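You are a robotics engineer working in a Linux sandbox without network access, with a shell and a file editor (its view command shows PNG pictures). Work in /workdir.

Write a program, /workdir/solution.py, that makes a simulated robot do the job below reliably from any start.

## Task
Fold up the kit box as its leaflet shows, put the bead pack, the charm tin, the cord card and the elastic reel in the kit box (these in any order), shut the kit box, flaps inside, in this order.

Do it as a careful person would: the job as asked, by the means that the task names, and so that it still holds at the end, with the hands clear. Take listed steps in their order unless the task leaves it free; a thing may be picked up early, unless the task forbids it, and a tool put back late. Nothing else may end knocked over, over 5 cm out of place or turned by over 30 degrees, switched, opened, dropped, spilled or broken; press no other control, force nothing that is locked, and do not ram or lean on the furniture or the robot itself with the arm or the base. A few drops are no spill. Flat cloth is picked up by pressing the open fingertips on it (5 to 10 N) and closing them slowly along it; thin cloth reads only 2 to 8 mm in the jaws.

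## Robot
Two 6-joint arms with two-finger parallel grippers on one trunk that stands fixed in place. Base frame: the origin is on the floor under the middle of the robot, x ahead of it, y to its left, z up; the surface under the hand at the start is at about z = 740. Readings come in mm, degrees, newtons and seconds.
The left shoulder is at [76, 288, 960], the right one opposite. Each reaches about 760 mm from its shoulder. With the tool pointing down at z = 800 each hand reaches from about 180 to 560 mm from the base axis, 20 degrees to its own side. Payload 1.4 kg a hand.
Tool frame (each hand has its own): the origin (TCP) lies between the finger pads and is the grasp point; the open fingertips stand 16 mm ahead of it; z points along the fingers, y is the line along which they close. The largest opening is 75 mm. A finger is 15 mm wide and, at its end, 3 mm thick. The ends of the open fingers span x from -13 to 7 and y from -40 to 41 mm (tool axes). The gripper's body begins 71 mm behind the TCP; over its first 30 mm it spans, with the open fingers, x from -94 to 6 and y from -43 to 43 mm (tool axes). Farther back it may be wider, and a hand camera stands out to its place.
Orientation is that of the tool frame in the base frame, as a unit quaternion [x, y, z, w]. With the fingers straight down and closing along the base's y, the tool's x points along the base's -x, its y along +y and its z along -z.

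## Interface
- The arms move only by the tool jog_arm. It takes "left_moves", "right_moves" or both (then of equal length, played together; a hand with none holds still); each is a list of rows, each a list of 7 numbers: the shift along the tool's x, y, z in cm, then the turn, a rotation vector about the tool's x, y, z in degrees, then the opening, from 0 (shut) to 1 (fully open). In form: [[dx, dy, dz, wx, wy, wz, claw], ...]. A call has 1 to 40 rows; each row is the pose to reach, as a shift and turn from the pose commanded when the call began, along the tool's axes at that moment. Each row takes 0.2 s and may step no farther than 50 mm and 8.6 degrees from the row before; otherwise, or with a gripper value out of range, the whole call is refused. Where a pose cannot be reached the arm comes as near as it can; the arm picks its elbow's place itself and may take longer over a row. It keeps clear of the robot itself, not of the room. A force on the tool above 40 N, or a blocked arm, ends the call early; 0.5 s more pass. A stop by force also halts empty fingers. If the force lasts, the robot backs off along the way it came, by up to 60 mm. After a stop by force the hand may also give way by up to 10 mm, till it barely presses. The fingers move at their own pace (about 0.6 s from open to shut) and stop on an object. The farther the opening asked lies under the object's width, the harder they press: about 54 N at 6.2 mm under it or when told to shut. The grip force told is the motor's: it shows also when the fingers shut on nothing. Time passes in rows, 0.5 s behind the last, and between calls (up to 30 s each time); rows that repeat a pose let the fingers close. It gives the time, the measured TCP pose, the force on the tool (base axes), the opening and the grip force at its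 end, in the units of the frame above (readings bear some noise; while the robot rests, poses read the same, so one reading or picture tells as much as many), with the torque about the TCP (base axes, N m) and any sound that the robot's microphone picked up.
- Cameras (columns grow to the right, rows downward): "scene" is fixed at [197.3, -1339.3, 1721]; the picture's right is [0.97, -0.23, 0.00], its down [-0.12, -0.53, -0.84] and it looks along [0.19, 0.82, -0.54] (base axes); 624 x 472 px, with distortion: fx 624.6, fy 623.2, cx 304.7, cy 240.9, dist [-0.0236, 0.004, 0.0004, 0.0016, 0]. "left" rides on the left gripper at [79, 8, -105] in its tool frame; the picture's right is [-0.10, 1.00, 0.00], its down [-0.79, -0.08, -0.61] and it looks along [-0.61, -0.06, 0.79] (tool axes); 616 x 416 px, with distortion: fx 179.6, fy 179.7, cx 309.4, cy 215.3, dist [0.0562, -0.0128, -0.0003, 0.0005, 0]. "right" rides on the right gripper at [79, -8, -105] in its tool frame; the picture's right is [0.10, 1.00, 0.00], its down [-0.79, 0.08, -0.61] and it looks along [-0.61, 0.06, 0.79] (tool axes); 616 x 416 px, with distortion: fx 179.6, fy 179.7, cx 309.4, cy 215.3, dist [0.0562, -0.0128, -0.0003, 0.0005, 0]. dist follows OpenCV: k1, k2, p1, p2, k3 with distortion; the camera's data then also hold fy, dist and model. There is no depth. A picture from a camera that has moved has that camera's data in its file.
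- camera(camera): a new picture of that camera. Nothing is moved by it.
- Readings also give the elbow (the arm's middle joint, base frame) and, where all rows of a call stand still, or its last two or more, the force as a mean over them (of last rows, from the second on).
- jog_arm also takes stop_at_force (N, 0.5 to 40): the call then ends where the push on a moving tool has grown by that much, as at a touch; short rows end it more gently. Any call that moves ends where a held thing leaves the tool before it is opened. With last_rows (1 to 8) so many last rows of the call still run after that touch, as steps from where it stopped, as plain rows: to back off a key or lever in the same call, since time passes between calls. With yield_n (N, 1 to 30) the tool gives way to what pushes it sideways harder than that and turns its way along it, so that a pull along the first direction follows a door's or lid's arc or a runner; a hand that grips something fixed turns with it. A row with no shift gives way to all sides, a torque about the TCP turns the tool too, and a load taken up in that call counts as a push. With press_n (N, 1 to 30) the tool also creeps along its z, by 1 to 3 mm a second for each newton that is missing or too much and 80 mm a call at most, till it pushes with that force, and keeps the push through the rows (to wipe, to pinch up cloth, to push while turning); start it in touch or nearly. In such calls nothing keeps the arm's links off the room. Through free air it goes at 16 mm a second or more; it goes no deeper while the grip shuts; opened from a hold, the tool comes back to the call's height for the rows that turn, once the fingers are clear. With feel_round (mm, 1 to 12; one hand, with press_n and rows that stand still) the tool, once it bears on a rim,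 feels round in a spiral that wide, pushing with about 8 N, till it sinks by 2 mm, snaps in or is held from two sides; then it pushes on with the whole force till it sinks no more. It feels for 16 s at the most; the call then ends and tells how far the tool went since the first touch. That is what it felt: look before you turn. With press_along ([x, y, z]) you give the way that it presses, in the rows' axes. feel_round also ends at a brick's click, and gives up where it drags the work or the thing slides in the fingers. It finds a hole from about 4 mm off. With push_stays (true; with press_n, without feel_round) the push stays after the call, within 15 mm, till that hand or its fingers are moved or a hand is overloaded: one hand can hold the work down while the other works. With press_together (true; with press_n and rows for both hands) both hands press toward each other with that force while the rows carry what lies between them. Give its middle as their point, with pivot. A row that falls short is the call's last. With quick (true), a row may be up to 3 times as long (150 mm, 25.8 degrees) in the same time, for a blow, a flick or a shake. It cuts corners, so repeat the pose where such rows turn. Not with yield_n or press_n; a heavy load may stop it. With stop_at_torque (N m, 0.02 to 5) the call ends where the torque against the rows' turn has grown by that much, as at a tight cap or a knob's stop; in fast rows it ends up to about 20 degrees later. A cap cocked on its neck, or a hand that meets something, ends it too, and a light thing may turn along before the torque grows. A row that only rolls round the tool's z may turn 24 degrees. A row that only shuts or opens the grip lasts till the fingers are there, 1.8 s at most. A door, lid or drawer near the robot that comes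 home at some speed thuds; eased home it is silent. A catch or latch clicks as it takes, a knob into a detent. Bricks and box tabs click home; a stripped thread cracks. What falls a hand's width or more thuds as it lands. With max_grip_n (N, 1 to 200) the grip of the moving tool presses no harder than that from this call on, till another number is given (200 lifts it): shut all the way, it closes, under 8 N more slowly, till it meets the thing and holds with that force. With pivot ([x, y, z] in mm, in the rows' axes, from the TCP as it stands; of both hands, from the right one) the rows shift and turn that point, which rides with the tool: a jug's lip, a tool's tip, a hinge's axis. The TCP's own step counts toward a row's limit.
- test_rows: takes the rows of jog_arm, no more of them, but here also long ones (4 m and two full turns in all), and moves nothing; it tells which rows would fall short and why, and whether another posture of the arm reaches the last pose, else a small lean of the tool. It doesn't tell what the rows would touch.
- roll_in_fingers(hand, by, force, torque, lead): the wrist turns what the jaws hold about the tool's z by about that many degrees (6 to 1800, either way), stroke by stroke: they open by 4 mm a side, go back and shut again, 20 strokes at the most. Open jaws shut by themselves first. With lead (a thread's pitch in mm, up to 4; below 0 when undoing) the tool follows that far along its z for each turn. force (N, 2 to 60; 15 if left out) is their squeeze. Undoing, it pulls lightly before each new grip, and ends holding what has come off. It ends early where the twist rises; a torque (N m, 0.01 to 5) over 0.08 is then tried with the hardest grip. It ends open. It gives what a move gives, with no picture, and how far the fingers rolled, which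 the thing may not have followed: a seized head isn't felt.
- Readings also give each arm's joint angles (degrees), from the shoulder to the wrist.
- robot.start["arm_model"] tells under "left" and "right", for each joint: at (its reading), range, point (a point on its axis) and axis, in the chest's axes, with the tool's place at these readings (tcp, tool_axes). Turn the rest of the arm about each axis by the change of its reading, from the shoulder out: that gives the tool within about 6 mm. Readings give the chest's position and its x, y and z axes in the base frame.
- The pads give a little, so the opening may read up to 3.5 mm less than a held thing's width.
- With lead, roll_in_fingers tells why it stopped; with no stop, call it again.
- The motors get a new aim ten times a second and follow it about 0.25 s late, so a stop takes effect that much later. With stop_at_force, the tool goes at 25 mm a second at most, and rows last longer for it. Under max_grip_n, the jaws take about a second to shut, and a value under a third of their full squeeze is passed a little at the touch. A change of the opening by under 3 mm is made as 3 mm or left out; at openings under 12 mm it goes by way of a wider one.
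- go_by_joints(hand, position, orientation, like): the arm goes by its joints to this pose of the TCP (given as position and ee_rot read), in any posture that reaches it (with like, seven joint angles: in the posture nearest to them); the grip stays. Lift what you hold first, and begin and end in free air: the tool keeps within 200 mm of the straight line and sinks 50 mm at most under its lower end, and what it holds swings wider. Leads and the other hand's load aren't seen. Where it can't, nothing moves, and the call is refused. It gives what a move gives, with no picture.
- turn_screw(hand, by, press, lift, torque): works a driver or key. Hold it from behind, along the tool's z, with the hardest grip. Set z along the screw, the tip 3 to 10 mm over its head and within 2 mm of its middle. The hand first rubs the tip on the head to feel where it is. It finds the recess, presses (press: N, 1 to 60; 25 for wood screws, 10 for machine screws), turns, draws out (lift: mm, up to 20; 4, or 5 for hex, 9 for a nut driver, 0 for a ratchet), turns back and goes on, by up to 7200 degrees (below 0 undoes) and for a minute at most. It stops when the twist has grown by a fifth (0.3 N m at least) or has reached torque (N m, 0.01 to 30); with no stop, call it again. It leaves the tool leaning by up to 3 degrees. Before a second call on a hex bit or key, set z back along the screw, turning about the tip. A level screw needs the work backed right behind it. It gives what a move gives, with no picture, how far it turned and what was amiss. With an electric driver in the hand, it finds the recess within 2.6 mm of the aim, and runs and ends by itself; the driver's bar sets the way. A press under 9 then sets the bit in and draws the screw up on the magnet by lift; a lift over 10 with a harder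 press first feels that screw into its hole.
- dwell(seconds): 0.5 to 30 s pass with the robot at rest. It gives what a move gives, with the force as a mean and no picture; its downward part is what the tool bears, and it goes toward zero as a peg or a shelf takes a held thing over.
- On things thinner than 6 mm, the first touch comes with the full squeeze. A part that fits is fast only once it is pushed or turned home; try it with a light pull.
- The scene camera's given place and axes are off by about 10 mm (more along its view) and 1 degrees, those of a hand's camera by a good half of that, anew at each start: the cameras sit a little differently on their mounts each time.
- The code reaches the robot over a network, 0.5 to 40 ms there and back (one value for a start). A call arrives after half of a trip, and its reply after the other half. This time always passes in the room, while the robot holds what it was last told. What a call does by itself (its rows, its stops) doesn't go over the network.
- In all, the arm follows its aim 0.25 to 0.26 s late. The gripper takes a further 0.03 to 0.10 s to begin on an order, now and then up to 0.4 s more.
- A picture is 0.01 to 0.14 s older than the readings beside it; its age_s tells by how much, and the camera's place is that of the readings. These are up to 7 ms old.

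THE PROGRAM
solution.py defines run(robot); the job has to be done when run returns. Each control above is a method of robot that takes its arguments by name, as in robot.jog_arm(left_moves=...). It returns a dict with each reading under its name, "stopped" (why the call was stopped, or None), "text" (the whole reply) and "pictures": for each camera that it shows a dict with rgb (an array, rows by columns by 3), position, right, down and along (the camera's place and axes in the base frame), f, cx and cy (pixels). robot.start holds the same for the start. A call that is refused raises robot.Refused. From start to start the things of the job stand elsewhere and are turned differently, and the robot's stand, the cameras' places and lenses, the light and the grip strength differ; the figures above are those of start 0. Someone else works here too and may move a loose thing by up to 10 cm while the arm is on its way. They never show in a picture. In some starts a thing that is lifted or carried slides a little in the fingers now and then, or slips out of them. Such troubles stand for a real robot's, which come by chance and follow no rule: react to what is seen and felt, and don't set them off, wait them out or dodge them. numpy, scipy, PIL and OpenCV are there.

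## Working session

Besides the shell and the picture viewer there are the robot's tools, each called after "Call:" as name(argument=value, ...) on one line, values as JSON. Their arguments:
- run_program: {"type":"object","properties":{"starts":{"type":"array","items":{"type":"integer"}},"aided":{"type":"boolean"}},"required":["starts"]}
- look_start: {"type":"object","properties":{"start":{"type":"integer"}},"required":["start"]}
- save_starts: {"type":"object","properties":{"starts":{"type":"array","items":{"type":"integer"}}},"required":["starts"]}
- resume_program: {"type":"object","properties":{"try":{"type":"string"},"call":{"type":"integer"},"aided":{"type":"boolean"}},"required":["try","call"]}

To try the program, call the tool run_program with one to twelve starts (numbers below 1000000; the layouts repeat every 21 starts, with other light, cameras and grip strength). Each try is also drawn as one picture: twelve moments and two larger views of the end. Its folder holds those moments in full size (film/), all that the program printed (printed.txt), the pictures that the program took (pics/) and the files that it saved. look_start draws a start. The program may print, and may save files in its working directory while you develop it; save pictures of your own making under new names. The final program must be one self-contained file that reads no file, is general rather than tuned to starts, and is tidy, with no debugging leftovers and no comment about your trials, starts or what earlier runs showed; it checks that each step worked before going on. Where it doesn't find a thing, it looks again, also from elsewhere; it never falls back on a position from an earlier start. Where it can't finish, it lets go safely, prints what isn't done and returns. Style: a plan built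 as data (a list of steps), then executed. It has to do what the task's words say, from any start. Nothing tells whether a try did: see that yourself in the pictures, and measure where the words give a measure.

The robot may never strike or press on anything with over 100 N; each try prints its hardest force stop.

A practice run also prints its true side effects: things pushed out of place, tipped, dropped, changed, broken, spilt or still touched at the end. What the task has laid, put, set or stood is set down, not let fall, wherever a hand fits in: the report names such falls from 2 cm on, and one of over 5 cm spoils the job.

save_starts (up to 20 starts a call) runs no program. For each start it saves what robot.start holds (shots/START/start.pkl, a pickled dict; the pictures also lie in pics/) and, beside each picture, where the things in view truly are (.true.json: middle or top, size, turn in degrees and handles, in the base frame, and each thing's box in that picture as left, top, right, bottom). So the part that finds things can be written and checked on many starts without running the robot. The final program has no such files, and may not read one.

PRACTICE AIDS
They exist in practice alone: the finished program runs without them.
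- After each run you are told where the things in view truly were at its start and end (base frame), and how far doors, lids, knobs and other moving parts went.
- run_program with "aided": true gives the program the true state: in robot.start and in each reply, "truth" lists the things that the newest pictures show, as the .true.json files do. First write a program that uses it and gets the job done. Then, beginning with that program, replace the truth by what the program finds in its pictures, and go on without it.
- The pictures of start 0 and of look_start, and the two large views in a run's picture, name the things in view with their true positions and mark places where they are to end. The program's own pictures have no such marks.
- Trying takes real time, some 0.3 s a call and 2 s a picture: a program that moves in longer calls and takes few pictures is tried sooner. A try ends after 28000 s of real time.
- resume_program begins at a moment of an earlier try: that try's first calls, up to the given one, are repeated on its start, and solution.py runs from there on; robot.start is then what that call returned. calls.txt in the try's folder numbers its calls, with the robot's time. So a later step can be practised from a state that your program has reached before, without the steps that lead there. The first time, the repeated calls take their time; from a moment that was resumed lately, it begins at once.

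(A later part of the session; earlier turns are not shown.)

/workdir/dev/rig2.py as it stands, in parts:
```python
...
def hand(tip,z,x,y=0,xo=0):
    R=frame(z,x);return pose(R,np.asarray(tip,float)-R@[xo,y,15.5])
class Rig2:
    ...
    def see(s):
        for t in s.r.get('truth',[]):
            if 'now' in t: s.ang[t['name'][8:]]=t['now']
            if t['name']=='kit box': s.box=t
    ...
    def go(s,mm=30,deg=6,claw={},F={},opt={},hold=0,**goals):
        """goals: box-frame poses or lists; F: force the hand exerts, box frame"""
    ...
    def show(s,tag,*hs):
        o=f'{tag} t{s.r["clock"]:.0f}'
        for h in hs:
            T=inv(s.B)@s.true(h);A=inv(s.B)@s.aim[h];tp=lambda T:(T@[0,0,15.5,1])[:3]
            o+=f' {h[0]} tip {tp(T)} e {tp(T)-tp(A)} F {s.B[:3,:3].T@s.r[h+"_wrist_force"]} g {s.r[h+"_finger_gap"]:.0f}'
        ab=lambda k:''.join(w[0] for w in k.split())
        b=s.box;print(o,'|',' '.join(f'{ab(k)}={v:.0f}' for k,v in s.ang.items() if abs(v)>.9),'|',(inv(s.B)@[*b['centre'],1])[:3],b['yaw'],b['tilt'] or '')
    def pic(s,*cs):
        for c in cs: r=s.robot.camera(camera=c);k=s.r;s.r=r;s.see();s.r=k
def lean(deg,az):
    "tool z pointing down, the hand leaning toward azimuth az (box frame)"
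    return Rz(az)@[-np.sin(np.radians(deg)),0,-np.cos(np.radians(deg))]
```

Call:
run_program(starts=[19], aided=true)

```text
start 19: the program ran to its end; ended at 74 s after 39 calls; force stops 0; side effects: kit box is still touched; picture: runs/009_start19/film.png
truly, at the start (base frame, mm): kit box middle [462.0, 67.0, 741.0], turned -93.0 degrees; bead pack middle [333.0, -183.0, 754.0], turned -81.0 degrees; kit box inside top [464.0, 67.0, 743.0], turned -93.0 degrees; charm tin middle [402.0, -173.0, 754.0], turned -81.0 degrees; cord card middle [476.0, -162.0, 754.0], turned -81.0 degrees; elastic reel middle [550.0, -151.0, 754.0], turned -81.0 degrees; beige goods board middle [442.0, -167.0, 743.0], turned -81.0 degrees; kit box inner wall middle [327.0, 74.0, 741.0], turned to 0.0 degrees (shut 90.0, open 0.0); kit box wall top middle [351.0, 73.0, 741.0], turned to -0.0 degrees (shut 90.0, open 0.0); kit box front wall middle [376.0, 72.0, 741.0], turned to -0.0 degrees (shut 90.0, open 0.0); kit box right front ear middle [367.0, -46.0, 741.0], turned to -0.0 degrees (shut 90.0, open 0.0); kit box left front ear middle [381.0, 190.0, 741.0], turned to -0.0 degrees (shut 90.0, open 0.0); kit box right side middle [455.0, -51.0, 741.0], turned to 0.0 degrees (shut 90.0, open 0.0); kit box left side middle [469.0, 185.0, 741.0], turned to 0.0 degrees (shut 90.0, open 0.0); kit box right back ear middle [540.0, -56.0, 741.0], turned to 0.0 degrees (shut 90.0, open 0.0); kit box back wall middle [548.0, 62.0, 741.0], turned to -0.0 degrees (shut 90.0, open 0.0)
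truly, at the end (base frame, mm): kit box middle [462.0, 67.0, 741.0], turned -93.0 degrees; kit box inside top [464.0, 66.0, 743.0], turned -93.0 degrees; cord card middle [476.0, -162.0, 754.0], turned -81.0 degrees; elastic reel middle [550.0, -151.0, 754.0], turned -81.0 degrees; kit box left side middle [469.0, 183.0, 750.0], turned to 23.6 degrees (shut 90.0, open 0.0); kit box right side middle [456.0, -51.0, 742.0], turned to 0.0 degrees (shut 90.0, open 0.0); kit box left back ear middle [554.0, 178.0, 750.0], turned to 0.0 degrees (shut 90.0, open 0.0); kit box left front ear middle [381.0, 188.0, 750.0], turned to 0.0 degrees (shut 90.0, open 0.0); kit box front wall middle [377.0, 71.0, 742.0], turned to 0.0 degrees (shut 90.0, open 0.0); kit box right front ear middle [368.0, -46.0, 742.0], turned to 0.0 degrees (shut 90.0, open 0.0); kit box back wall middle [548.0, 62.0, 741.0], turned to 0.0 degrees (shut 90.0, open 0.0); kit box right back ear middle [541.0, -56.0, 742.0], turned to 0.0 degrees (shut 90.0, open 0.0); kit box wall top middle [352.0, 73.0, 742.0], turned to -0.0 degrees (shut 90.0, open 0.0); kit box inner wall middle [327.0, 74.0, 742.0], turned to -0.0 degrees (shut 90.0, open 0.0); kit box left lid wing middle [637.0, 165.0, 742.0], turned to -0.0 degrees (shut 90.0, open 0.0); kit box lid middle [628.0, 57.0, 742.0], turned to -0.0 degrees (shut 90.0, open 0.0)
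truly, parts that move: kit box inner wall turns from 90 (shut) to 0 (open) degrees: 0 at the start, 0 to 0 on the way, -0 at the end; kit box wall top turns from 90 (shut) to 0 (open) degrees: -0 at the start, -0 to -0 on the way, -0 at the end; kit box front wall turns from 90 (shut) to 0 (open) degrees: -0 at the start, -0 to -0 on the way, 0 at the end; kit box right front ear turns from 90 (shut) to 0 (open) degrees: -0 at the start, -0 to -0 on the way, 0 at the end; kit box left front ear turns from 90 (shut) to 0 (open) degrees: -0 at the start, -0 to -0 on the way, 0 at the end; kit box right side turns from 90 (shut) to 0 (open) degrees: 0 at the start, 0 to 0 on the way, 0 at the end; kit box left side turns from 90 (shut) to 0 (open) degrees: 0 at the start, 0 to 53.8 on the way, 23.6 at the end; kit box right back ear turns from 90 (shut) to 0 (open) degrees: 0 at the start, 0 to 0 on the way, 0 at the end
t10 l tip [-136.2   -5.3   -0.8] e [ 4.8 -5.3 -0.8] F [-12.6  -3.5   2.8] g 0 |  | [-0.  0.  1.] -93.0 
up10 t11 l tip [-135.8   -4.8    5.6] e [ 4.  -4.8 -1.9] F [-12.5   0.8  -3. ] g 0 | ls=7 | [-0.  0.  1.] -93.0 
up20 t12 l tip [-134.1   -4.8   12.5] e [ 3.8 -4.8 -2.2] F [-11.4   1.8  -3.3] g 0 | ls=16 | [1.  0.1 1. ] -93.0 
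up28 t13 l tip [-85.  -11.   18.8] e [ 50.4 -11.   -1.4] F [ 0.9  1.3 -4. ] g 0 | ls=3 | [1.  0.1 1. ] -93.0 
up36 t14 l tip [-89.5  -4.9  27.6] e [42.6 -4.9  2.3] F [ 0.8  2.1 -2.8] g 0 | ls=3 | [1.  0.1 1. ] -93.0 
up45 t15 l tip [-98.2  -3.6  32.8] e [29.4 -3.6  2.4] F [-1.  -7.2 -1.4] g 0 | ls=3 | [1.  0.1 1. ] -93.0 
== +x 12 12
in t24 l tip [-141.3   -6.4    0.1] e [ 6.  -6.4 -1.3] F [-12.6  -4.6   5.5] g 0 | ls=3 | [1.  0.1 1. ] -93.0 
up10 t25 l tip [-139.8   -5.5    9.5] e [ 6.4 -5.5  0.7] F [-10.2   7.6  -4.1] g 0 | ls=13 | [1.  0.1 1. ] -93.0 
up20 t26 l tip [-138.1   -5.7   15. ] e [ 6.1 -5.7 -1. ] F [-12.5  -2.   -2.8] g 0 | ls=21 | [1.  0.1 1. ] -93.0 
up28 t26 l tip [-137.1   -5.4   20.5] e [ 4.6 -5.4 -1.1] F [-7.5  4.2 -3.7] g 0 | ls=29 | [1.  0.1 1. ] -93.0 
up36 t28 l tip [-135.    -5.5   25.1] e [ 3.5 -5.5 -1.6] F [-6.4  1.7 -2.7] g 0 | ls=37 | [1.  0.1 1. ] -93.0 
up45 t28 l tip [-133.5   -5.4   28.2] e [ 0.5 -5.4 -3.6] F [-6.5 -5.2 -2.2] g 0 | ls=42 | [1.  0.1 1. ] -93.0 
fold70 t30 l tip [-126.2   -5.9   30.9] e [-10.4  -5.9  -1.7] F [-3.9 -1.3  2.9] g 0 | ls=54 | [1.  0.1 1. ] -93.0 
  back t32 l tip [-137.2   -1.5   19.3] e [-1.2 -1.5 -0.8] F [-1.7 -6.1  1.7] g 0 | ls=24 | [1.  0.1 1. ] -93.0 
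fold90 t34 l tip [-90.4  -4.5  36.2] e [13.2 -4.5  2.5] F [ 1.1 -0.9  2.2] g 0 | ls=24 | [1.  0.1 1. ] -93.0 
  back t36 l tip [-136.8   -1.    19.2] e [-0.7 -1.  -0.9] F [-2.  -9.9  1.8] g 0 | ls=24 | [1.  0.1 1. ] -93.0 
fold110 t38 l tip [-80.3  -5.5  31.1] e [11.3 -5.5 -0.6] F [ 0.2 -0.1  1.8] g 0 | ls=24 | [1.  0.1 1. ] -93.0 
  back t40 l tip [-136.1    0.8   20.7] e [-0.1  0.8  0.6] F [-1.3 -5.7  1.3] g 0 | ls=24 | [1.  0.1 1. ] -93.0 
fold130 t44 l tip [-75.2  -6.8  20.9] e [ 5.9 -6.8 -4.6] F [0.1 1.  2.5] g 0 | ls=24 | [1.  0.1 1. ] -93.0 
  back t46 l tip [-136.3   -0.3   19.7] e [-0.3 -0.3 -0.3] F [-1.4 -7.8  0.5] g 0 | ls=24 | [1.  0.1 1. ] -93.0 
fold150 t51 l tip [-71.7  -8.9   8.3] e [ 1.6 -8.9 -8. ] F [-1.2  2.1  1.9] g 0 | ls=24 | [1.  0.1 1. ] -93.0 
  back t53 l tip [-136.7   -0.1   21.6] e [-0.6 -0.1  1.5] F [-1.4 -5.6  0.9] g 0 | ls=24 | [1.  0.1 1. ] -93.0 
wait t74 | ls=24 | [-0.  0.  1.] -93.0
```

```bash
cd /workdir; cat > dev/e7.py <<'E'
def run(robot):
    g=Rig2(robot);X=[0,-1,0]
    H=lambda z:hand([60,0,z],lean(35,0),X)
    Lh=lambda px,z,phi=12:hand([px,0,z],lean(phi,0),[1,0,0],0,6.5);N=12
    g.go(left=Lh(-155,60),right=H(80),claw=dict(left=0,right=0))
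    g.go(right=H(10),left=Lh(-152,8));g.go(right=H(2),left=Lh(-150,0),F=dict(right=[0,0,-20],left=[0,0,-3]),mm=5)
    g.go(left=Lh(-141,0),F=dict(left=[3,0,-3]),mm=3)
    g.go(left=Lh(-141,0),F=dict(left=[N,0,-3]),mm=3,hold=1)
    for a,n in[(10,1),(20,1),(28,.8),(36,.6),(45,.4),(52,.3)]:
        g.go(left=Lh(-96.5-44*np.cos(np.radians(a)),43*np.sin(np.radians(a))),F=dict(left=[N*n,0,0]),mm=4);g.show(f'up{a}','left')
    g.go(left=[Lh(-150,20),Lh(-150,4,-30)]);g.show('off','left')
    arc=lambda a,r:Lh(-96.5-r*np.cos(np.radians(a))-1,1+r*np.sin(np.radians(a)),-30)
    g.go(left=arc(6,30),mm=6);g.show('under','left')
    for top in(60,90,110,130,150,170):
        g.go(left=[arc(a,28) for a in range(20,top+1,10)],mm=8,hold=1,F=dict(left=[5*np.sin(np.radians(top)),0,5*np.cos(np.radians(top))]));g.show(f'fold{top}','left')
        if top==130: g.pic('left','right')
        g.go(left=[arc(a,30) for a in range(top,9,-20)]+[arc(10,30)],mm=15);g.show(f'  back','left')
    g.r=robot.dwell(seconds=25);g.see();g.show('wait');g.pic('left','right')
E
cat dev/lib1.py dev/rig2.py dev/e7.py > solution.py
```

```text
(no output)
```

Call:
run_program(starts=[19], aided=true)

```text
start 19: the program ran to its end; ended at 72 s after 30 calls; force stops 0; side effects: kit box is still touched; kit box left side is still touched; picture: runs/010_start19/film.png
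truly, at the start (base frame, mm): kit box middle [462.0, 67.0, 741.0], turned -93.0 degrees; bead pack middle [333.0, -183.0, 754.0], turned -81.0 degrees; kit box inside top [464.0, 67.0, 743.0], turned -93.0 degrees; charm tin middle [402.0, -173.0, 754.0], turned -81.0 degrees; cord card middle [476.0, -162.0, 754.0], turned -81.0 degrees; elastic reel middle [550.0, -151.0, 754.0], turned -81.0 degrees; beige goods board middle [442.0, -167.0, 743.0], turned -81.0 degrees; kit box inner wall middle [327.0, 74.0, 741.0], turned to 0.0 degrees (shut 90.0, open 0.0); kit box wall top middle [351.0, 73.0, 741.0], turned to -0.0 degrees (shut 90.0, open 0.0); kit box front wall middle [376.0, 72.0, 741.0], turned to -0.0 degrees (shut 90.0, open 0.0); kit box right front ear middle [367.0, -46.0, 741.0], turned to -0.0 degrees (shut 90.0, open 0.0); kit box left front ear middle [381.0, 190.0, 741.0], turned to -0.0 degrees (shut 90.0, open 0.0); kit box right side middle [455.0, -51.0, 741.0], turned to 0.0 degrees (shut 90.0, open 0.0); kit box left side middle [469.0, 185.0, 741.0], turned to 0.0 degrees (shut 90.0, open 0.0); kit box right back ear middle [540.0, -56.0, 741.0], turned to 0.0 degrees (shut 90.0, open 0.0); kit box back wall middle [548.0, 62.0, 741.0], turned to -0.0 degrees (shut 90.0, open 0.0)
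truly, at the end (base frame, mm): kit box middle [462.0, 67.0, 741.0], turned -93.0 degrees; bead pack middle [333.0, -183.0, 754.0], turned -81.0 degrees; kit box inside top [464.0, 67.0, 743.0], turned -93.0 degrees; cord card middle [476.0, -162.0, 754.0], turned -81.0 degrees; elastic reel middle [550.0, -151.0, 754.0], turned -81.0 degrees; kit box left side middle [469.0, 185.0, 741.0], turned to -0.0 degrees (shut 90.0, open 0.0); kit box right side middle [456.0, -51.0, 742.0], turned to 0.0 degrees (shut 90.0, open 0.0); kit box left back ear middle [554.0, 180.0, 742.0], turned to 0.0 degrees (shut 90.0, open 0.0); kit box left front ear middle [382.0, 190.0, 742.0], turned to 0.0 degrees (shut 90.0, open 0.0); kit box right front ear middle [368.0, -46.0, 742.0], turned to -0.0 degrees (shut 90.0, open 0.0); kit box right back ear middle [541.0, -55.0, 742.0], turned to 0.0 degrees (shut 90.0, open 0.0); kit box front wall middle [377.0, 72.0, 742.0], turned to 0.0 degrees (shut 90.0, open 0.0); kit box back wall middle [548.0, 62.0, 741.0], turned to 0.0 degrees (shut 90.0, open 0.0); kit box wall top middle [352.0, 74.0, 742.0], turned to -0.0 degrees (shut 90.0, open 0.0); kit box inner wall middle [328.0, 75.0, 742.0], turned to -0.0 degrees (shut 90.0, open 0.0); beige goods board middle [442.0, -167.0, 743.0], turned -81.0 degrees
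truly, parts that move: kit box inner wall turns from 90 (shut) to 0 (open) degrees: 0 at the start, 0 to 0 on the way, -0 at the end; kit box wall top turns from 90 (shut) to 0 (open) degrees: -0 at the start, -0 to -0 on the way, -0 at the end; kit box front wall turns from 90 (shut) to 0 (open) degrees: -0 at the start, -0 to -0 on the way, 0 at the end; kit box right front ear turns from 90 (shut) to 0 (open) degrees: -0 at the start, -0 to -0 on the way, -0 at the end; kit box left front ear turns from 90 (shut) to 0 (open) degrees: -0 at the start, -0 to -0 on the way, 0 at the end; kit box right side turns from 90 (shut) to 0 (open) degrees: 0 at the start, 0 to 0 on the way, 0 at the end; kit box left side turns from 90 (shut) to 0 (open) degrees: 0 at the start, 0 to 6 on the way, -0 at the end; kit box right back ear turns from 90 (shut) to 0 (open) degrees: 0 at the start, 0 to 0 on the way, 0 at the end
up10 t9 l tip [-140.5   -5.5    6. ] e [ 5.7 -5.5 -2.8] F [-12.1   1.3  -3.3] g 0 | ls=6 | [-0.  0.  1.] -93.0 
up20 t10 l tip [-80.7 -12.8  21.9] e [ 63.5 -12.8   5.8] F [-0.9 -5.1 -1.5] g 0 |  | [-0.  0.  1.] -93.0 
up28 t11 l tip [-85.5  -5.5  27.6] e [56.2 -5.5  6.1] F [ 1.8  2.7 -2.9] g 0 |  | [-0.  0.  1.] -93.0 
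up36 t12 l tip [-94.8  -3.2  30.5] e [43.7 -3.2  3.9] F [ 0.2 -0.2 -1.9] g 0 |  | [-0.  0.  1.] -93.0 
up45 t13 l tip [-104.5   -3.1   34.1] e [29.4 -3.1  2.3] F [-1.3 -2.8 -2.1] g 0 |  | [-0.  0.  1.] -93.0 
up52 t14 l tip [-107.4   -2.1   36.5] e [22.5 -2.1  1.2] F [ 0.2  0.7 -2.4] g 0 |  | [-0.  0.  1.] -93.0 
off t16 l tip [-154.8   -0.9    2.6] e [ 0.9 -0.9  1.8] F [ 2.  -5.9  2.3] g 0 |  | [-0.  0.  1.] -93.0 
under t17 l tip [-137.1    2.5    2.9] e [-4.2  2.5  2. ] F [-3.2  4.5 -0.8] g 0 |  | [-0.  0.  1.] -93.0 
fold60 t19 l tip [-96.6   0.8  37.3] e [20.5  0.8 15.3] F [-1.4  3.9 -0.7] g 0 |  | [-0.  0.  1.] -93.0 
  back t20 l tip [-130.9   -0.8    5.5] e [ 1.8 -0.8  2.6] F [ 2.  -6.   2.7] g 0 |  | [-0.  0.  1.] -93.0 
fold90 t23 l tip [-84.   -4.7  33.8] e [19.1 -4.7  8.1] F [-0.8  3.9 -1.8] g 0 |  | [-0.  0.  1.] -93.0 
  back t24 l tip [-131.4    0.9    5.2] e [1.3 0.9 2.2] F [ 1.6 -3.7  2.1] g 0 |  | [-0.  0.  1.] -93.0 
fold110 t27 l tip [-78.   -8.4  22.8] e [15.6 -8.4 -1.2] F [-0.4  2.2 -1.2] g 0 |  | [-0.  0.  1.] -93.0 
  back t29 l tip [-130.4   -1.3    5.5] e [ 2.2 -1.3  2.5] F [ 1.4 -5.4  2.9] g 0 |  | [-0.  0.  1.] -93.0 
fold130 t32 l tip [-76.5 -10.3  12.4] e [  8.6 -10.3  -6.8] F [-0.6  1.1  1.9] g 0 |  | [-0.  0.  1.] -93.0 
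  back t34 l tip [-130.7    0.1    5.3] e [2.  0.1 2.4] F [ 2.1 -5.8  2.8] g 0 |  | [-0.  0.  1.] -93.0 
fold150 t38 l tip [-78.1 -11.    5.1] e [  0.8 -11.   -6.7] F [-2.6  0.5  4.7] g 0 |  | [-0.  0.  1.] -93.0 
  back t40 l tip [-132.4   -0.9    5.4] e [ 0.3 -0.9  2.4] F [ 2.6 -4.5  2.5] g 0 |  | [-0.  0.  1.] -93.0 
fold170 t44 l tip [-88.2 -11.4   3. ] e [-12.7 -11.4   0.3] F [-6.  -5.4 13.4] g 0 |  | [-0.  0.  1.] -93.0 
  back t47 l tip [-131.3    0.2    5.2] e [1.4 0.2 2.2] F [ 2.3 -5.9  2.9] g 0 |  | [-0.  0.  1.] -93.0 
wait t72 |  | [-0.  0.  1.] -93.0
```

```bash
cd /workdir
cat > dev/e8.py <<'E'
def run(robot):
    g=Rig2(robot);X=[0,-1,0]
    for h,o,s,N in[('left','right',-1,8),('right','left',1,6)]:
        az=0 if s<0 else 180
        H=lambda z:hand([-s*40,0,z],lean(35,az),X)
        def Lh(r,z,phi): 
            T=hand([s*r,0,z],lean(phi,az),X);T[:3,3]+=T[:3,1]*np.sign(T[0,1])*s*2;return T
        g.go(**{h:Lh(155,90,0),o:H(90)},claw=dict(left=0,right=0))
        g.go(**{h:Lh(150,8,0),o:H(10)});g.go(**{h:Lh(148,0,0),o:H(2)},F={o:[0,0,-16],h:[0,0,-3]},mm=5)
        g.go(**{h:Lh(140,0,0)},F={h:[-3*s,0,-3]},mm=3)
        g.go(**{h:Lh(140,0,0)},F={h:[-N*s,0,-3]},mm=3)
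        for a in(10,20,30,38):
            c,n=np.cos(np.radians(a)),np.sin(np.radians(a));p=min(a/5,4)
            g.go(**{h:Lh(96.5+43*c,43*n,a*.9)},F={h:[-s*(N*c+p*n),0,p*c-N*n]},mm=4,deg=5);g.show(f'up{a}',h)
        g.go(**{h:[Lh(152,20,20),Lh(152,4,-35)]});g.show('off',h)
        if g.ang[h+' side']>2:
            arc=lambda a,r:Lh(96.5+r*np.cos(np.radians(a)),1+r*np.sin(np.radians(a)),-35)
            g.go(**{h:arc(3,33)},mm=6);g.show('under',h)
            for top in((60,90,110,130,150,170) if s<0 else (125,)):
                g.go(**{h:[arc(a,28) for a in range(20,top+1,10)]},mm=8,hold=1,F={h:[-s*5*np.sin(np.radians(top)),0,5*np.cos(np.radians(top))]});g.show(f'fold{top}',h)
                if top==130: g.pic('left','right')
                g.go(**{h:[arc(a,30) for a in range(top,9,-20)]+[arc(10,33)]},mm=15);g.show(f'  back',h)
            g.r=robot.dwell(seconds=20);g.see();g.show('wait')
        g.go(**{h:Lh(165,90,-20),o:H(90)})
    g.pic('left','right')
E
cat dev/lib1.py dev/rig2.py dev/e8.py > solution.py
```

```text
(no output)
```

Call:
run_program(starts=[19], aided=true)

```text
start 19: the program crashed; ended at 75 s after 34 calls; force stops 0; side effects: kit box is still touched; picture: runs/011_start19/film.png
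truly, at the start (base frame, mm): kit box middle [462.0, 67.0, 741.0], turned -93.0 degrees; bead pack middle [333.0, -183.0, 754.0], turned -81.0 degrees; kit box inside top [464.0, 67.0, 743.0], turned -93.0 degrees; charm tin middle [402.0, -173.0, 754.0], turned -81.0 degrees; cord card middle [476.0, -162.0, 754.0], turned -81.0 degrees; elastic reel middle [550.0, -151.0, 754.0], turned -81.0 degrees; beige goods board middle [442.0, -167.0, 743.0], turned -81.0 degrees; kit box inner wall middle [327.0, 74.0, 741.0], turned to 0.0 degrees (shut 90.0, open 0.0); kit box wall top middle [351.0, 73.0, 741.0], turned to -0.0 degrees (shut 90.0, open 0.0); kit box front wall middle [376.0, 72.0, 741.0], turned to -0.0 degrees (shut 90.0, open 0.0); kit box right front ear middle [367.0, -46.0, 741.0], turned to -0.0 degrees (shut 90.0, open 0.0); kit box left front ear middle [381.0, 190.0, 741.0], turned to -0.0 degrees (shut 90.0, open 0.0); kit box right side middle [455.0, -51.0, 741.0], turned to 0.0 degrees (shut 90.0, open 0.0); kit box left side middle [469.0, 185.0, 741.0], turned to 0.0 degrees (shut 90.0, open 0.0); kit box right back ear middle [540.0, -56.0, 741.0], turned to 0.0 degrees (shut 90.0, open 0.0); kit box back wall middle [548.0, 62.0, 741.0], turned to -0.0 degrees (shut 90.0, open 0.0)
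truly, at the end (base frame, mm): kit box middle [461.0, 65.0, 741.0], turned -93.0 degrees; bead pack middle [333.0, -183.0, 754.0], turned -81.0 degrees; kit box inside top [463.0, 65.0, 743.0], turned -93.0 degrees; charm tin middle [402.0, -173.0, 754.0], turned -81.0 degrees; cord card middle [476.0, -162.0, 754.0], turned -81.0 degrees; elastic reel middle [550.0, -151.0, 754.0], turned -81.0 degrees; kit box right side middle [454.0, -53.0, 741.0], turned to 0.0 degrees (shut 90.0, open 0.0); kit box left side middle [468.0, 176.0, 758.0], turned to 47.9 degrees (shut 90.0, open 0.0); kit box right front ear middle [367.0, -48.0, 742.0], turned to 0.0 degrees (shut 90.0, open 0.0); kit box front wall middle [376.0, 70.0, 742.0], turned to 0.0 degrees (shut 90.0, open 0.0); kit box left front ear middle [380.0, 181.0, 757.0], turned to 0.0 degrees (shut 90.0, open 0.0); kit box back wall middle [547.0, 60.0, 741.0], turned to 0.0 degrees (shut 90.0, open 0.0); kit box right back ear middle [539.0, -58.0, 742.0], turned to 0.0 degrees (shut 90.0, open 0.0); kit box left back ear middle [553.0, 171.0, 757.0], turned to 0.0 degrees (shut 90.0, open 0.0); kit box wall top middle [351.0, 71.0, 742.0], turned to -0.0 degrees (shut 90.0, open 0.0); beige goods board middle [442.0, -167.0, 743.0], turned -81.0 degrees
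truly, parts that move: kit box inner wall turns from 90 (shut) to 0 (open) degrees: 0 at the start, 0 to 0 on the way, -0 at the end; kit box wall top turns from 90 (shut) to 0 (open) degrees: -0 at the start, -0 to -0 on the way, -0 at the end; kit box front wall turns from 90 (shut) to 0 (open) degrees: -0 at the start, -0 to -0 on the way, 0 at the end; kit box right front ear turns from 90 (shut) to 0 (open) degrees: -0 at the start, -0 to -0 on the way, 0 at the end; kit box left front ear turns from 90 (shut) to 0 (open) degrees: -0 at the start, -0 to -0 on the way, 0 at the end; kit box right side turns from 90 (shut) to 0 (open) degrees: 0 at the start, 0 to 11.1 on the way, 0 at the end; kit box left side turns from 90 (shut) to 0 (open) degrees: 0 at the start, 0 to 93.4 on the way, 47.9 at the end; kit box right back ear turns from 90 (shut) to 0 (open) degrees: 0 at the start, 0 to 0 on the way, 0 at the end
.3 -0.3] F [ 0.8 -7.7  2.3] g 0 | ls=13 | [-0.  0.  1.] -93.0 
under t16 l tip [-135.5    0.     0.9] e [-4.4  0.  -0.6] F [-3.2  8.9 -2.5] g 0 | ls=13 | [-0.  0.  1.] -93.0 
fold60 t17 l tip [-110.8    0.3   30.9] e [1.3 0.3 6.8] F [-6.   3.1 -1.4] g 0 | ls=65 | [-0.  0.  1.] -93.0 
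  back t19 l tip [-133.2    2.1    6.1] e [-2.5  2.1  0.5] F [ 1.8 -7.9  1.7] g 0 | ls=30 | [-0.  0.  1.] -93.0 
fold90 t21 l tip [-95.1   1.   26.8] e [ 3.1  1.  -1. ] F [-5.3  5.5 -2. ] g 0 | ls=93 | [-0.  0.  1.] -93.0 
  back t23 l tip [-130.5   -1.     4.8] e [ 0.1 -1.  -0.8] F [ 1.8 -7.1  1.7] g 0 | ls=46 | [-0.  0.  1.] -93.0 
fold110 t26 l tip [-95.3  -3.2  18.3] e [-6.7 -3.2 -7.9] F [-7.7  5.3 -1.6] g 0 | ls=93 | [-0.  0.  1.] -93.0 
  back t28 l tip [-130.8   -1.1    4.4] e [-0.2 -1.1 -1.2] F [  1.5 -10.1   1.4] g 0 | ls=48 | [1.  0.1 1. ] -93.0 
fold130 t31 l tip [-97.2  -8.4   3.9] e [-17.1  -8.4 -17.4] F [-6.8 -4.3  2.4] g 0 | ls=73 | [1.  0.1 1. ] -93.0 
  back t33 l tip [-129.5   -2.2    4.9] e [ 1.1 -2.2 -0.7] F [ 1.2 -2.   0.6] g 0 | ls=48 | [1.  0.1 1. ] -93.0 
fold150 t36 l tip [-96.2  -8.6   0.1] e [-22.4  -8.6 -13.7] F [-8.8  2.   4.2] g 0 | ls=74 | [1.  0.1 1. ] -93.0 
  back t39 l tip [-131.4   -0.1    4.9] e [-0.8 -0.1 -0.7] F [ 1.8 -5.4  1.3] g 0 | ls=48 | [1.  0.1 1. ] -93.0 
fold170 t43 l tip [-96.3  -8.1  -1.2] e [-25.7  -8.1  -5.9] F [-8.3 -1.6  9.3] g 0 | ls=74 | [1.  0.1 1. ] -93.0 
  back t45 l tip [-131.5   -1.8    4.9] e [-0.8 -1.8 -0.7] F [ 2.1 -9.5  2.5] g 0 | ls=48 | [0.9 1.1 1. ] -93.0 
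wait t66 | ls=48 | [0.9 1.1 1. ] -93.0 
up10 t74 r tip [139.4  -5.6   8.9] e [-1.4 -5.6  1.1] F [11.5 -7.6 -1.1] g 0 | rs=11 ls=48 | [ 2.  -0.9  1. ] -93.0 
up20 t75 r tip [101.9 -10.4  23.2] e [-36.9 -10.4   7.9] F [  9.2 -10.8  -0.2] g 0 | ls=48 | [ 2.  -0.9  1. ] -93.0 
Traceback (most recent call last):
  File "solution.py", line 162, in run
    g.go(**{h:Lh(96.5+43*c,43*n,a*.9)},F={h:[-s*(N*c+p*n),0,p*c-N*n]},mm=4,deg=5);g.show(f'up{a}',h)
    ~~~~^^^^^^^^^^^^^^^^^^^^^^^^^^^^^^^^^^^^^^^^^^^^^^^^^^^^^^^^^^^^^^^^^^^^^^^^^
  File "solution.py", line 107, in go
    if sl.min()<0: raise Exception(f'unreachable {h} {q}')
                   ^^^^^^^^^^^^^^^^^^^^^^^^^^^^^^^^^^^^^^^
Exception: unreachable right [ 35.2  85.    9.6  95.9 107.   39.5]
```

```bash
cd /workdir; ls; ls dev runs | head -80; cat dev/lib0.py dev/kin.py dev/rig2.py
```

```text
dev
pics
runs
shots
solution.py
start0
v
dev:
ba.py
cal19.pkl
cal19b.pkl
e1.py
e2.py
e3.py
e4.py
e5.py
e6.py
e7.py
e8.py
flat.py
kin.py
last.sh
lib0.py
lib1.py
mont.py
rect.py
rig2.py
t.py
template.png

runs:
002_start1
003_start2
004_start19
005_start19
006_start19
007_start19
008_start19
009_start19
010_start19
011_start19
import numpy as np, cv2, time, pickle
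from scipy.spatial.transform import Rotation as Rot
np.set_printoptions(precision=1,suppress=True,linewidth=200)
def unit(v):
    v=np.asarray(v,float); return v/np.linalg.norm(v)
def rv(axis,deg): return Rot.from_rotvec(unit(axis)*np.radians(deg)).as_matrix()
def pose(R,p):
    T=np.eye(4);T[:3,:3]=R;T[:3,3]=p;return T
def inv(T): return pose(T[:3,:3].T,-T[:3,:3].T@T[:3,3])
def frame(z,x):
    z=unit(z);x=np.asarray(x,float);x=unit(x-z*(x@z));return np.column_stack([x,np.cross(z,x),z])
def rotvec(R): return np.degrees(Rot.from_matrix(R).as_rotvec())
def between(A,B,s): return pose(A[:3,:3]@Rot.from_rotvec(np.radians(rotvec(A[:3,:3].T@B[:3,:3]))*s).as_matrix(),A[:3,3]*(1-s)+B[:3,3]*s)
def read(r,h): return pose(Rot.from_quat(r[h+'_ee_rot']).as_matrix(),r[h+'_position'])
class Rig:
    def __init__(s,robot):
        s.robot=robot;s.r=robot.start;s.cmd={h:read(s.r,h) for h in('left','right')};s.claw={h:s.r[h+'_finger_gap']/75 for h in s.cmd}
        s.claw={h:min(1,c) for h,c in s.claw.items()}
    def at(s,h): return read(s.r,h)
    def go(s,mm=30,deg=7,hold=0,claw={},opt={},**goals):
        n=1
        for h,T in goals.items():
            D=inv(s.cmd[h])@T
            n=max(n,int(np.ceil(max(np.linalg.norm(D[:3,3])/mm,np.linalg.norm(rotvec(D[:3,:3]))/deg))))
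        P={h:[between(s.cmd[h],T,min(1,(i+1)/n)) for i in range(n+hold)] for h,T in goals.items()}
        s.claw.update(claw)
        return s.play(P,opt)
    def play(s,P,opt={}):
        n=len(next(iter(P.values())))
        for a in range(0,n,40):
            kw={}
            for h,L in P.items():
                I=inv(s.cmd[h]);rows=[]
                for T in L[a:a+40]:
                    D=I@T;rows.append([*map(float,D[:3,3]/10),*map(float,rotvec(D[:3,:3])),float(s.claw[h])])
                kw[h+'_moves']=rows;s.cmd[h]=L[a:a+40][-1]
            s.r=s.robot.jog_arm(**kw,**opt)
            if s.r['stopped']: print('STOPPED',s.r['stopped']);break
        return s.r
    def show(s,h):
        T=s.at(h);C=s.cmd[h]
        print(h,'t',s.r['clock'],'pos',T[:3,3],'err',T[:3,3]-C[:3,3],'rot err',rotvec(T[:3,:3]@C[:3,:3].T),'F',s.r[h+'_wrist_force'],'q',s.r[h+'_joint angles'])
BASE={'left':np.array([60.,300.,960.]),'right':np.array([60.,-300.,960.])}
SIGN={'left':-1.,'right':1.}
L0,L1,L2,BEND,L3,TOOLX,TOOLZ=20.,264.,252.2,13.76,74.,44.,166.3
LIM=np.array([[-148,173],[-88,118],[2,175],[-88,88],[2,178],[-118,118]],float)
def Rx(a): c,s=np.cos(np.radians(a)),np.sin(np.radians(a));return np.array([[1,0,0],[0,c,-s],[0,s,c]])
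def Ry(a): c,s=np.cos(np.radians(a)),np.sin(np.radians(a));return np.array([[c,0,s],[0,1,0],[-s,0,c]])
def Rz(a): c,s=np.cos(np.radians(a)),np.sin(np.radians(a));return np.array([[c,-s,0],[s,c,0],[0,0,1]])
def chain(h,q):
    s=SIGN[h];R=Rz(s*q[0]);p2=BASE[h]+R[:,0]*L0
    p3=p2+(R@Ry(q[1]))[:,2]*L1;p4=p3+(R@Ry(q[1]+q[2]-BEND))[:,2]*L2
    R4=R@Ry(q[1]+q[2]+q[3]);w=p4+R4[:,2]*L3
    R5=R4@Rx(s*(q[4]-90));R6=R5@Rz(s*q[5])
    T=pose(R6,w+R6@[TOOLX,0,TOOLZ])
    return T,np.array([BASE[h],p2,p3,p4,w,w]),np.array([[0,0,s],R[:,1],R[:,1],R[:,1],s*R4[:,0],s*R5[:,2]])
def fk(h,q): return chain(h,q)[0]
def ik(h,T):
    s=SIGN[h];w=T[:3,3]-T[:3,:3]@[TOOLX,0,TOOLZ]-BASE[h]
    hd=np.degrees(np.arctan2(w[1],w[0]));M=Rz(-hd)@T[:3,:3];z=M[:,2]
    yaw=-np.degrees(np.arcsin(np.clip(z[1],-1,1)));pit=np.degrees(np.arctan2(z[0],z[2]))%360
    N=(Ry(pit)@Rx(yaw)).T@M;roll=np.degrees(np.arctan2(N[1,0],N[0,0]))
    r=np.hypot(w[0],w[1])-L0-L3*np.sin(np.radians(pit));u=w[2]-L3*np.cos(np.radians(pit));d=np.hypot(r,u)
    c=(d*d-L1*L1-L2*L2)/(2*L1*L2)
    e=np.degrees(np.arccos(c)) if abs(c)<=1 else -(d-L1-L2)
    q2=np.degrees(np.arctan2(r,u)-np.arctan2(L2*np.sin(np.radians(max(e,0))),L1+L2*np.cos(np.radians(max(e,0)))))
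    q3=e+BEND
    return np.array([s*hd,q2,q3,pit-q2-q3,90+s*yaw,s*roll])
def slack(h,T):
    q=ik(h,T);m=np.minimum(q-LIM[:,0],LIM[:,1]-q);m[2]=min(m[2],q[2]-BEND-12);return m.min()
def joints(r,h): return np.delete(r[h+'_joint angles'],2)
CAL={'left':([-0.2,-0.3,1.6,0.9,1.7,1.0],[11.1,-4.9,1.7]),'right':([1.0,0.6,-0.5,5.2,1.4,2.3],[23.8,-4.9,-2.5])}
BAND=np.array([.22,.8,.55,.4,.5,.35]);KP=np.array([80,80,80,40,10,10.])
HANDS=('left','right')
def hand(tip,z,x,y=0,xo=0):
    R=frame(z,x);return pose(R,np.asarray(tip,float)-R@[xo,y,15.5])
class Rig2:
    def __init__(s,robot):
        s.robot=robot;s.r=robot.start;s.cmd={h:read(s.r,h) for h in HANDS};s.claw={h:min(1,s.r[h+'_finger_gap']/75) for h in HANDS}
        s.B=pose(Rz(-93),[462,67,740]);s.aim={h:s.true(h) for h in HANDS};s.lean={h:np.zeros(6) for h in HANDS};s.F={h:np.zeros(3) for h in HANDS};s.ang={};s.off={h:np.zeros(6) for h in HANDS}
        s.see()
    def see(s):
        for t in s.r.get('truth',[]):
            if 'now' in t: s.ang[t['name'][8:]]=t['now']
            if t['name']=='kit box': s.box=t
    def q(s,h): return ik(h,read(s.r,h))
    def true(s,h):
        T=fk(h,s.q(h)+CAL[h][0]);T[:3,3]+=CAL[h][1];return T
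    def toq(s,h,T):
        T=T.copy();T[:3,3]-=CAL[h][1];return ik(h,T)-CAL[h][0]
    def ff(s,h,q,F):
        T,P,A=chain(h,q);tip=(T@[0,0,15,1])[:3];return np.degrees((np.cross((tip-P)/1000,F)*A).sum(1)/KP)
    def go(s,mm=30,deg=6,claw={},F={},opt={},hold=0,**goals):
        """goals: box-frame poses or lists; F: force the hand exerts, box frame"""
        goals={h:[s.B@T for T in (G if isinstance(G,list) else [G])] for h,G in goals.items()};m=max(map(len,goals.values()))
        goals={h:[s.aim[h]]+G+G[-1:]*(m-len(G)) for h,G in goals.items()};P={h:[] for h in goals}
        for k in range(m):
            n=1
            for h,G in goals.items():
                D=inv(G[k])@G[k+1];n=max(n,int(np.ceil(max(np.linalg.norm(D[:3,3])/mm,np.linalg.norm(rotvec(D[:3,:3]))/deg))))
            for h,G in goals.items(): P[h]+=[between(G[k],G[k+1],(i+1)/n) for i in range(n)]
        Q={}
        for h in P:
            P[h]+=P[h][-1:]*hold;prev=s.toq(h,s.aim[h]);Q[h]=[];F1=s.B[:3,:3]@F.get(h,np.zeros(3))
            for i,T in enumerate(P[h]):
                q=s.toq(h,T);sl=np.minimum(q-LIM[:,0],LIM[:,1]-q);sl[2]=q[2]-BEND-8
                if sl.min()<0: raise Exception(f'unreachable {h} {q}')
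                s.lean[h]=np.clip(s.lean[h]+(q-prev)/.25,-1,1);prev=q;w=min(1,(i+1)/2)
                Q[h].append(q+s.lean[h]*BAND+s.ff(h,q,F1*w+s.F[h]*(1-w)))
            s.aim[h]=P[h][-1];s.F[h]=F1
        s.claw.update(claw);return s.play(Q,opt)
    def play(s,Q,opt={}):
        s.qc=getattr(s,'qc',{});P={h:[fk(h,q) for q in L] for h,L in Q.items()};prev=dict(s.cmd);R={h:[] for h in P}
        for i in range(len(next(iter(P.values())))):
            n=1
            for h in P:
                D=inv(prev[h])@P[h][i];n=max(n,int(np.ceil(max(np.linalg.norm(D[:3,3])/48,np.linalg.norm(rotvec(D[:3,:3]))/8.4))))
            for h in P: R[h]+=[between(prev[h],P[h][i],(k+1)/n) for k in range(n)];prev[h]=P[h][i];s.qc[h]=Q[h][-1]
        for a in range(0,len(R[h]),40):
            kw={}
            for h,L in R.items():
                I=inv(s.cmd[h]);kw[h+'_moves']=[[*map(float,(I@T)[:3,3]/10),*map(float,rotvec((I@T)[:3,:3])),float(s.claw[h])] for T in L[a:a+40]];s.cmd[h]=L[a:a+40][-1]
            s.r=s.robot.jog_arm(**kw,**opt);s.see()
            extra=[l for l in s.r['text'].split('\n') if not l.startswith(('left_','right_','chest','clock','left joints','right joints'))]
            if extra: print('  !!',extra)
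            if s.r['stopped'] or any('short' in l for l in extra):
                for h in R: s.cmd[h]=read(s.r,h);s.aim[h]=s.true(h);s.F[h]=np.zeros(3)
                break
        return s.r
    def settle(s,*hs,n=2):
        for _ in range(n):
            Q={}
            for h in hs:
                t=s.toq(h,s.aim[h]);e=t-s.q(h);d=s.qc[h]-s.q(h);same=(e*d>0)&(abs(d)>BAND*.5)
                Q[h]=[np.where(abs(e)<.08,s.qc[h],np.where(same,s.qc[h]+e,t+np.sign(e)*BAND*.9))]
            s.play(Q)
    def show(s,tag,*hs):
        o=f'{tag} t{s.r["clock"]:.0f}'
        for h in hs:
            T=inv(s.B)@s.true(h);A=inv(s.B)@s.aim[h];tp=lambda T:(T@[0,0,15.5,1])[:3]
            o+=f' {h[0]} tip {tp(T)} e {tp(T)-tp(A)} F {s.B[:3,:3].T@s.r[h+"_wrist_force"]} g {s.r[h+"_finger_gap"]:.0f}'
        ab=lambda k:''.join(w[0] for w in k.split())
        b=s.box;print(o,'|',' '.join(f'{ab(k)}={v:.0f}' for k,v in s.ang.items() if abs(v)>.9),'|',(inv(s.B)@[*b['centre'],1])[:3],b['yaw'],b['tilt'] or '')
    def pic(s,*cs):
        for c in cs: r=s.robot.camera(camera=c);k=s.r;s.r=r;s.see();s.r=k
def lean(deg,az):
    "tool z pointing down, the hand leaning toward azimuth az (box frame)"
    return Rz(az)@[-np.sin(np.radians(deg)),0,-np.cos(np.radians(deg))]
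```

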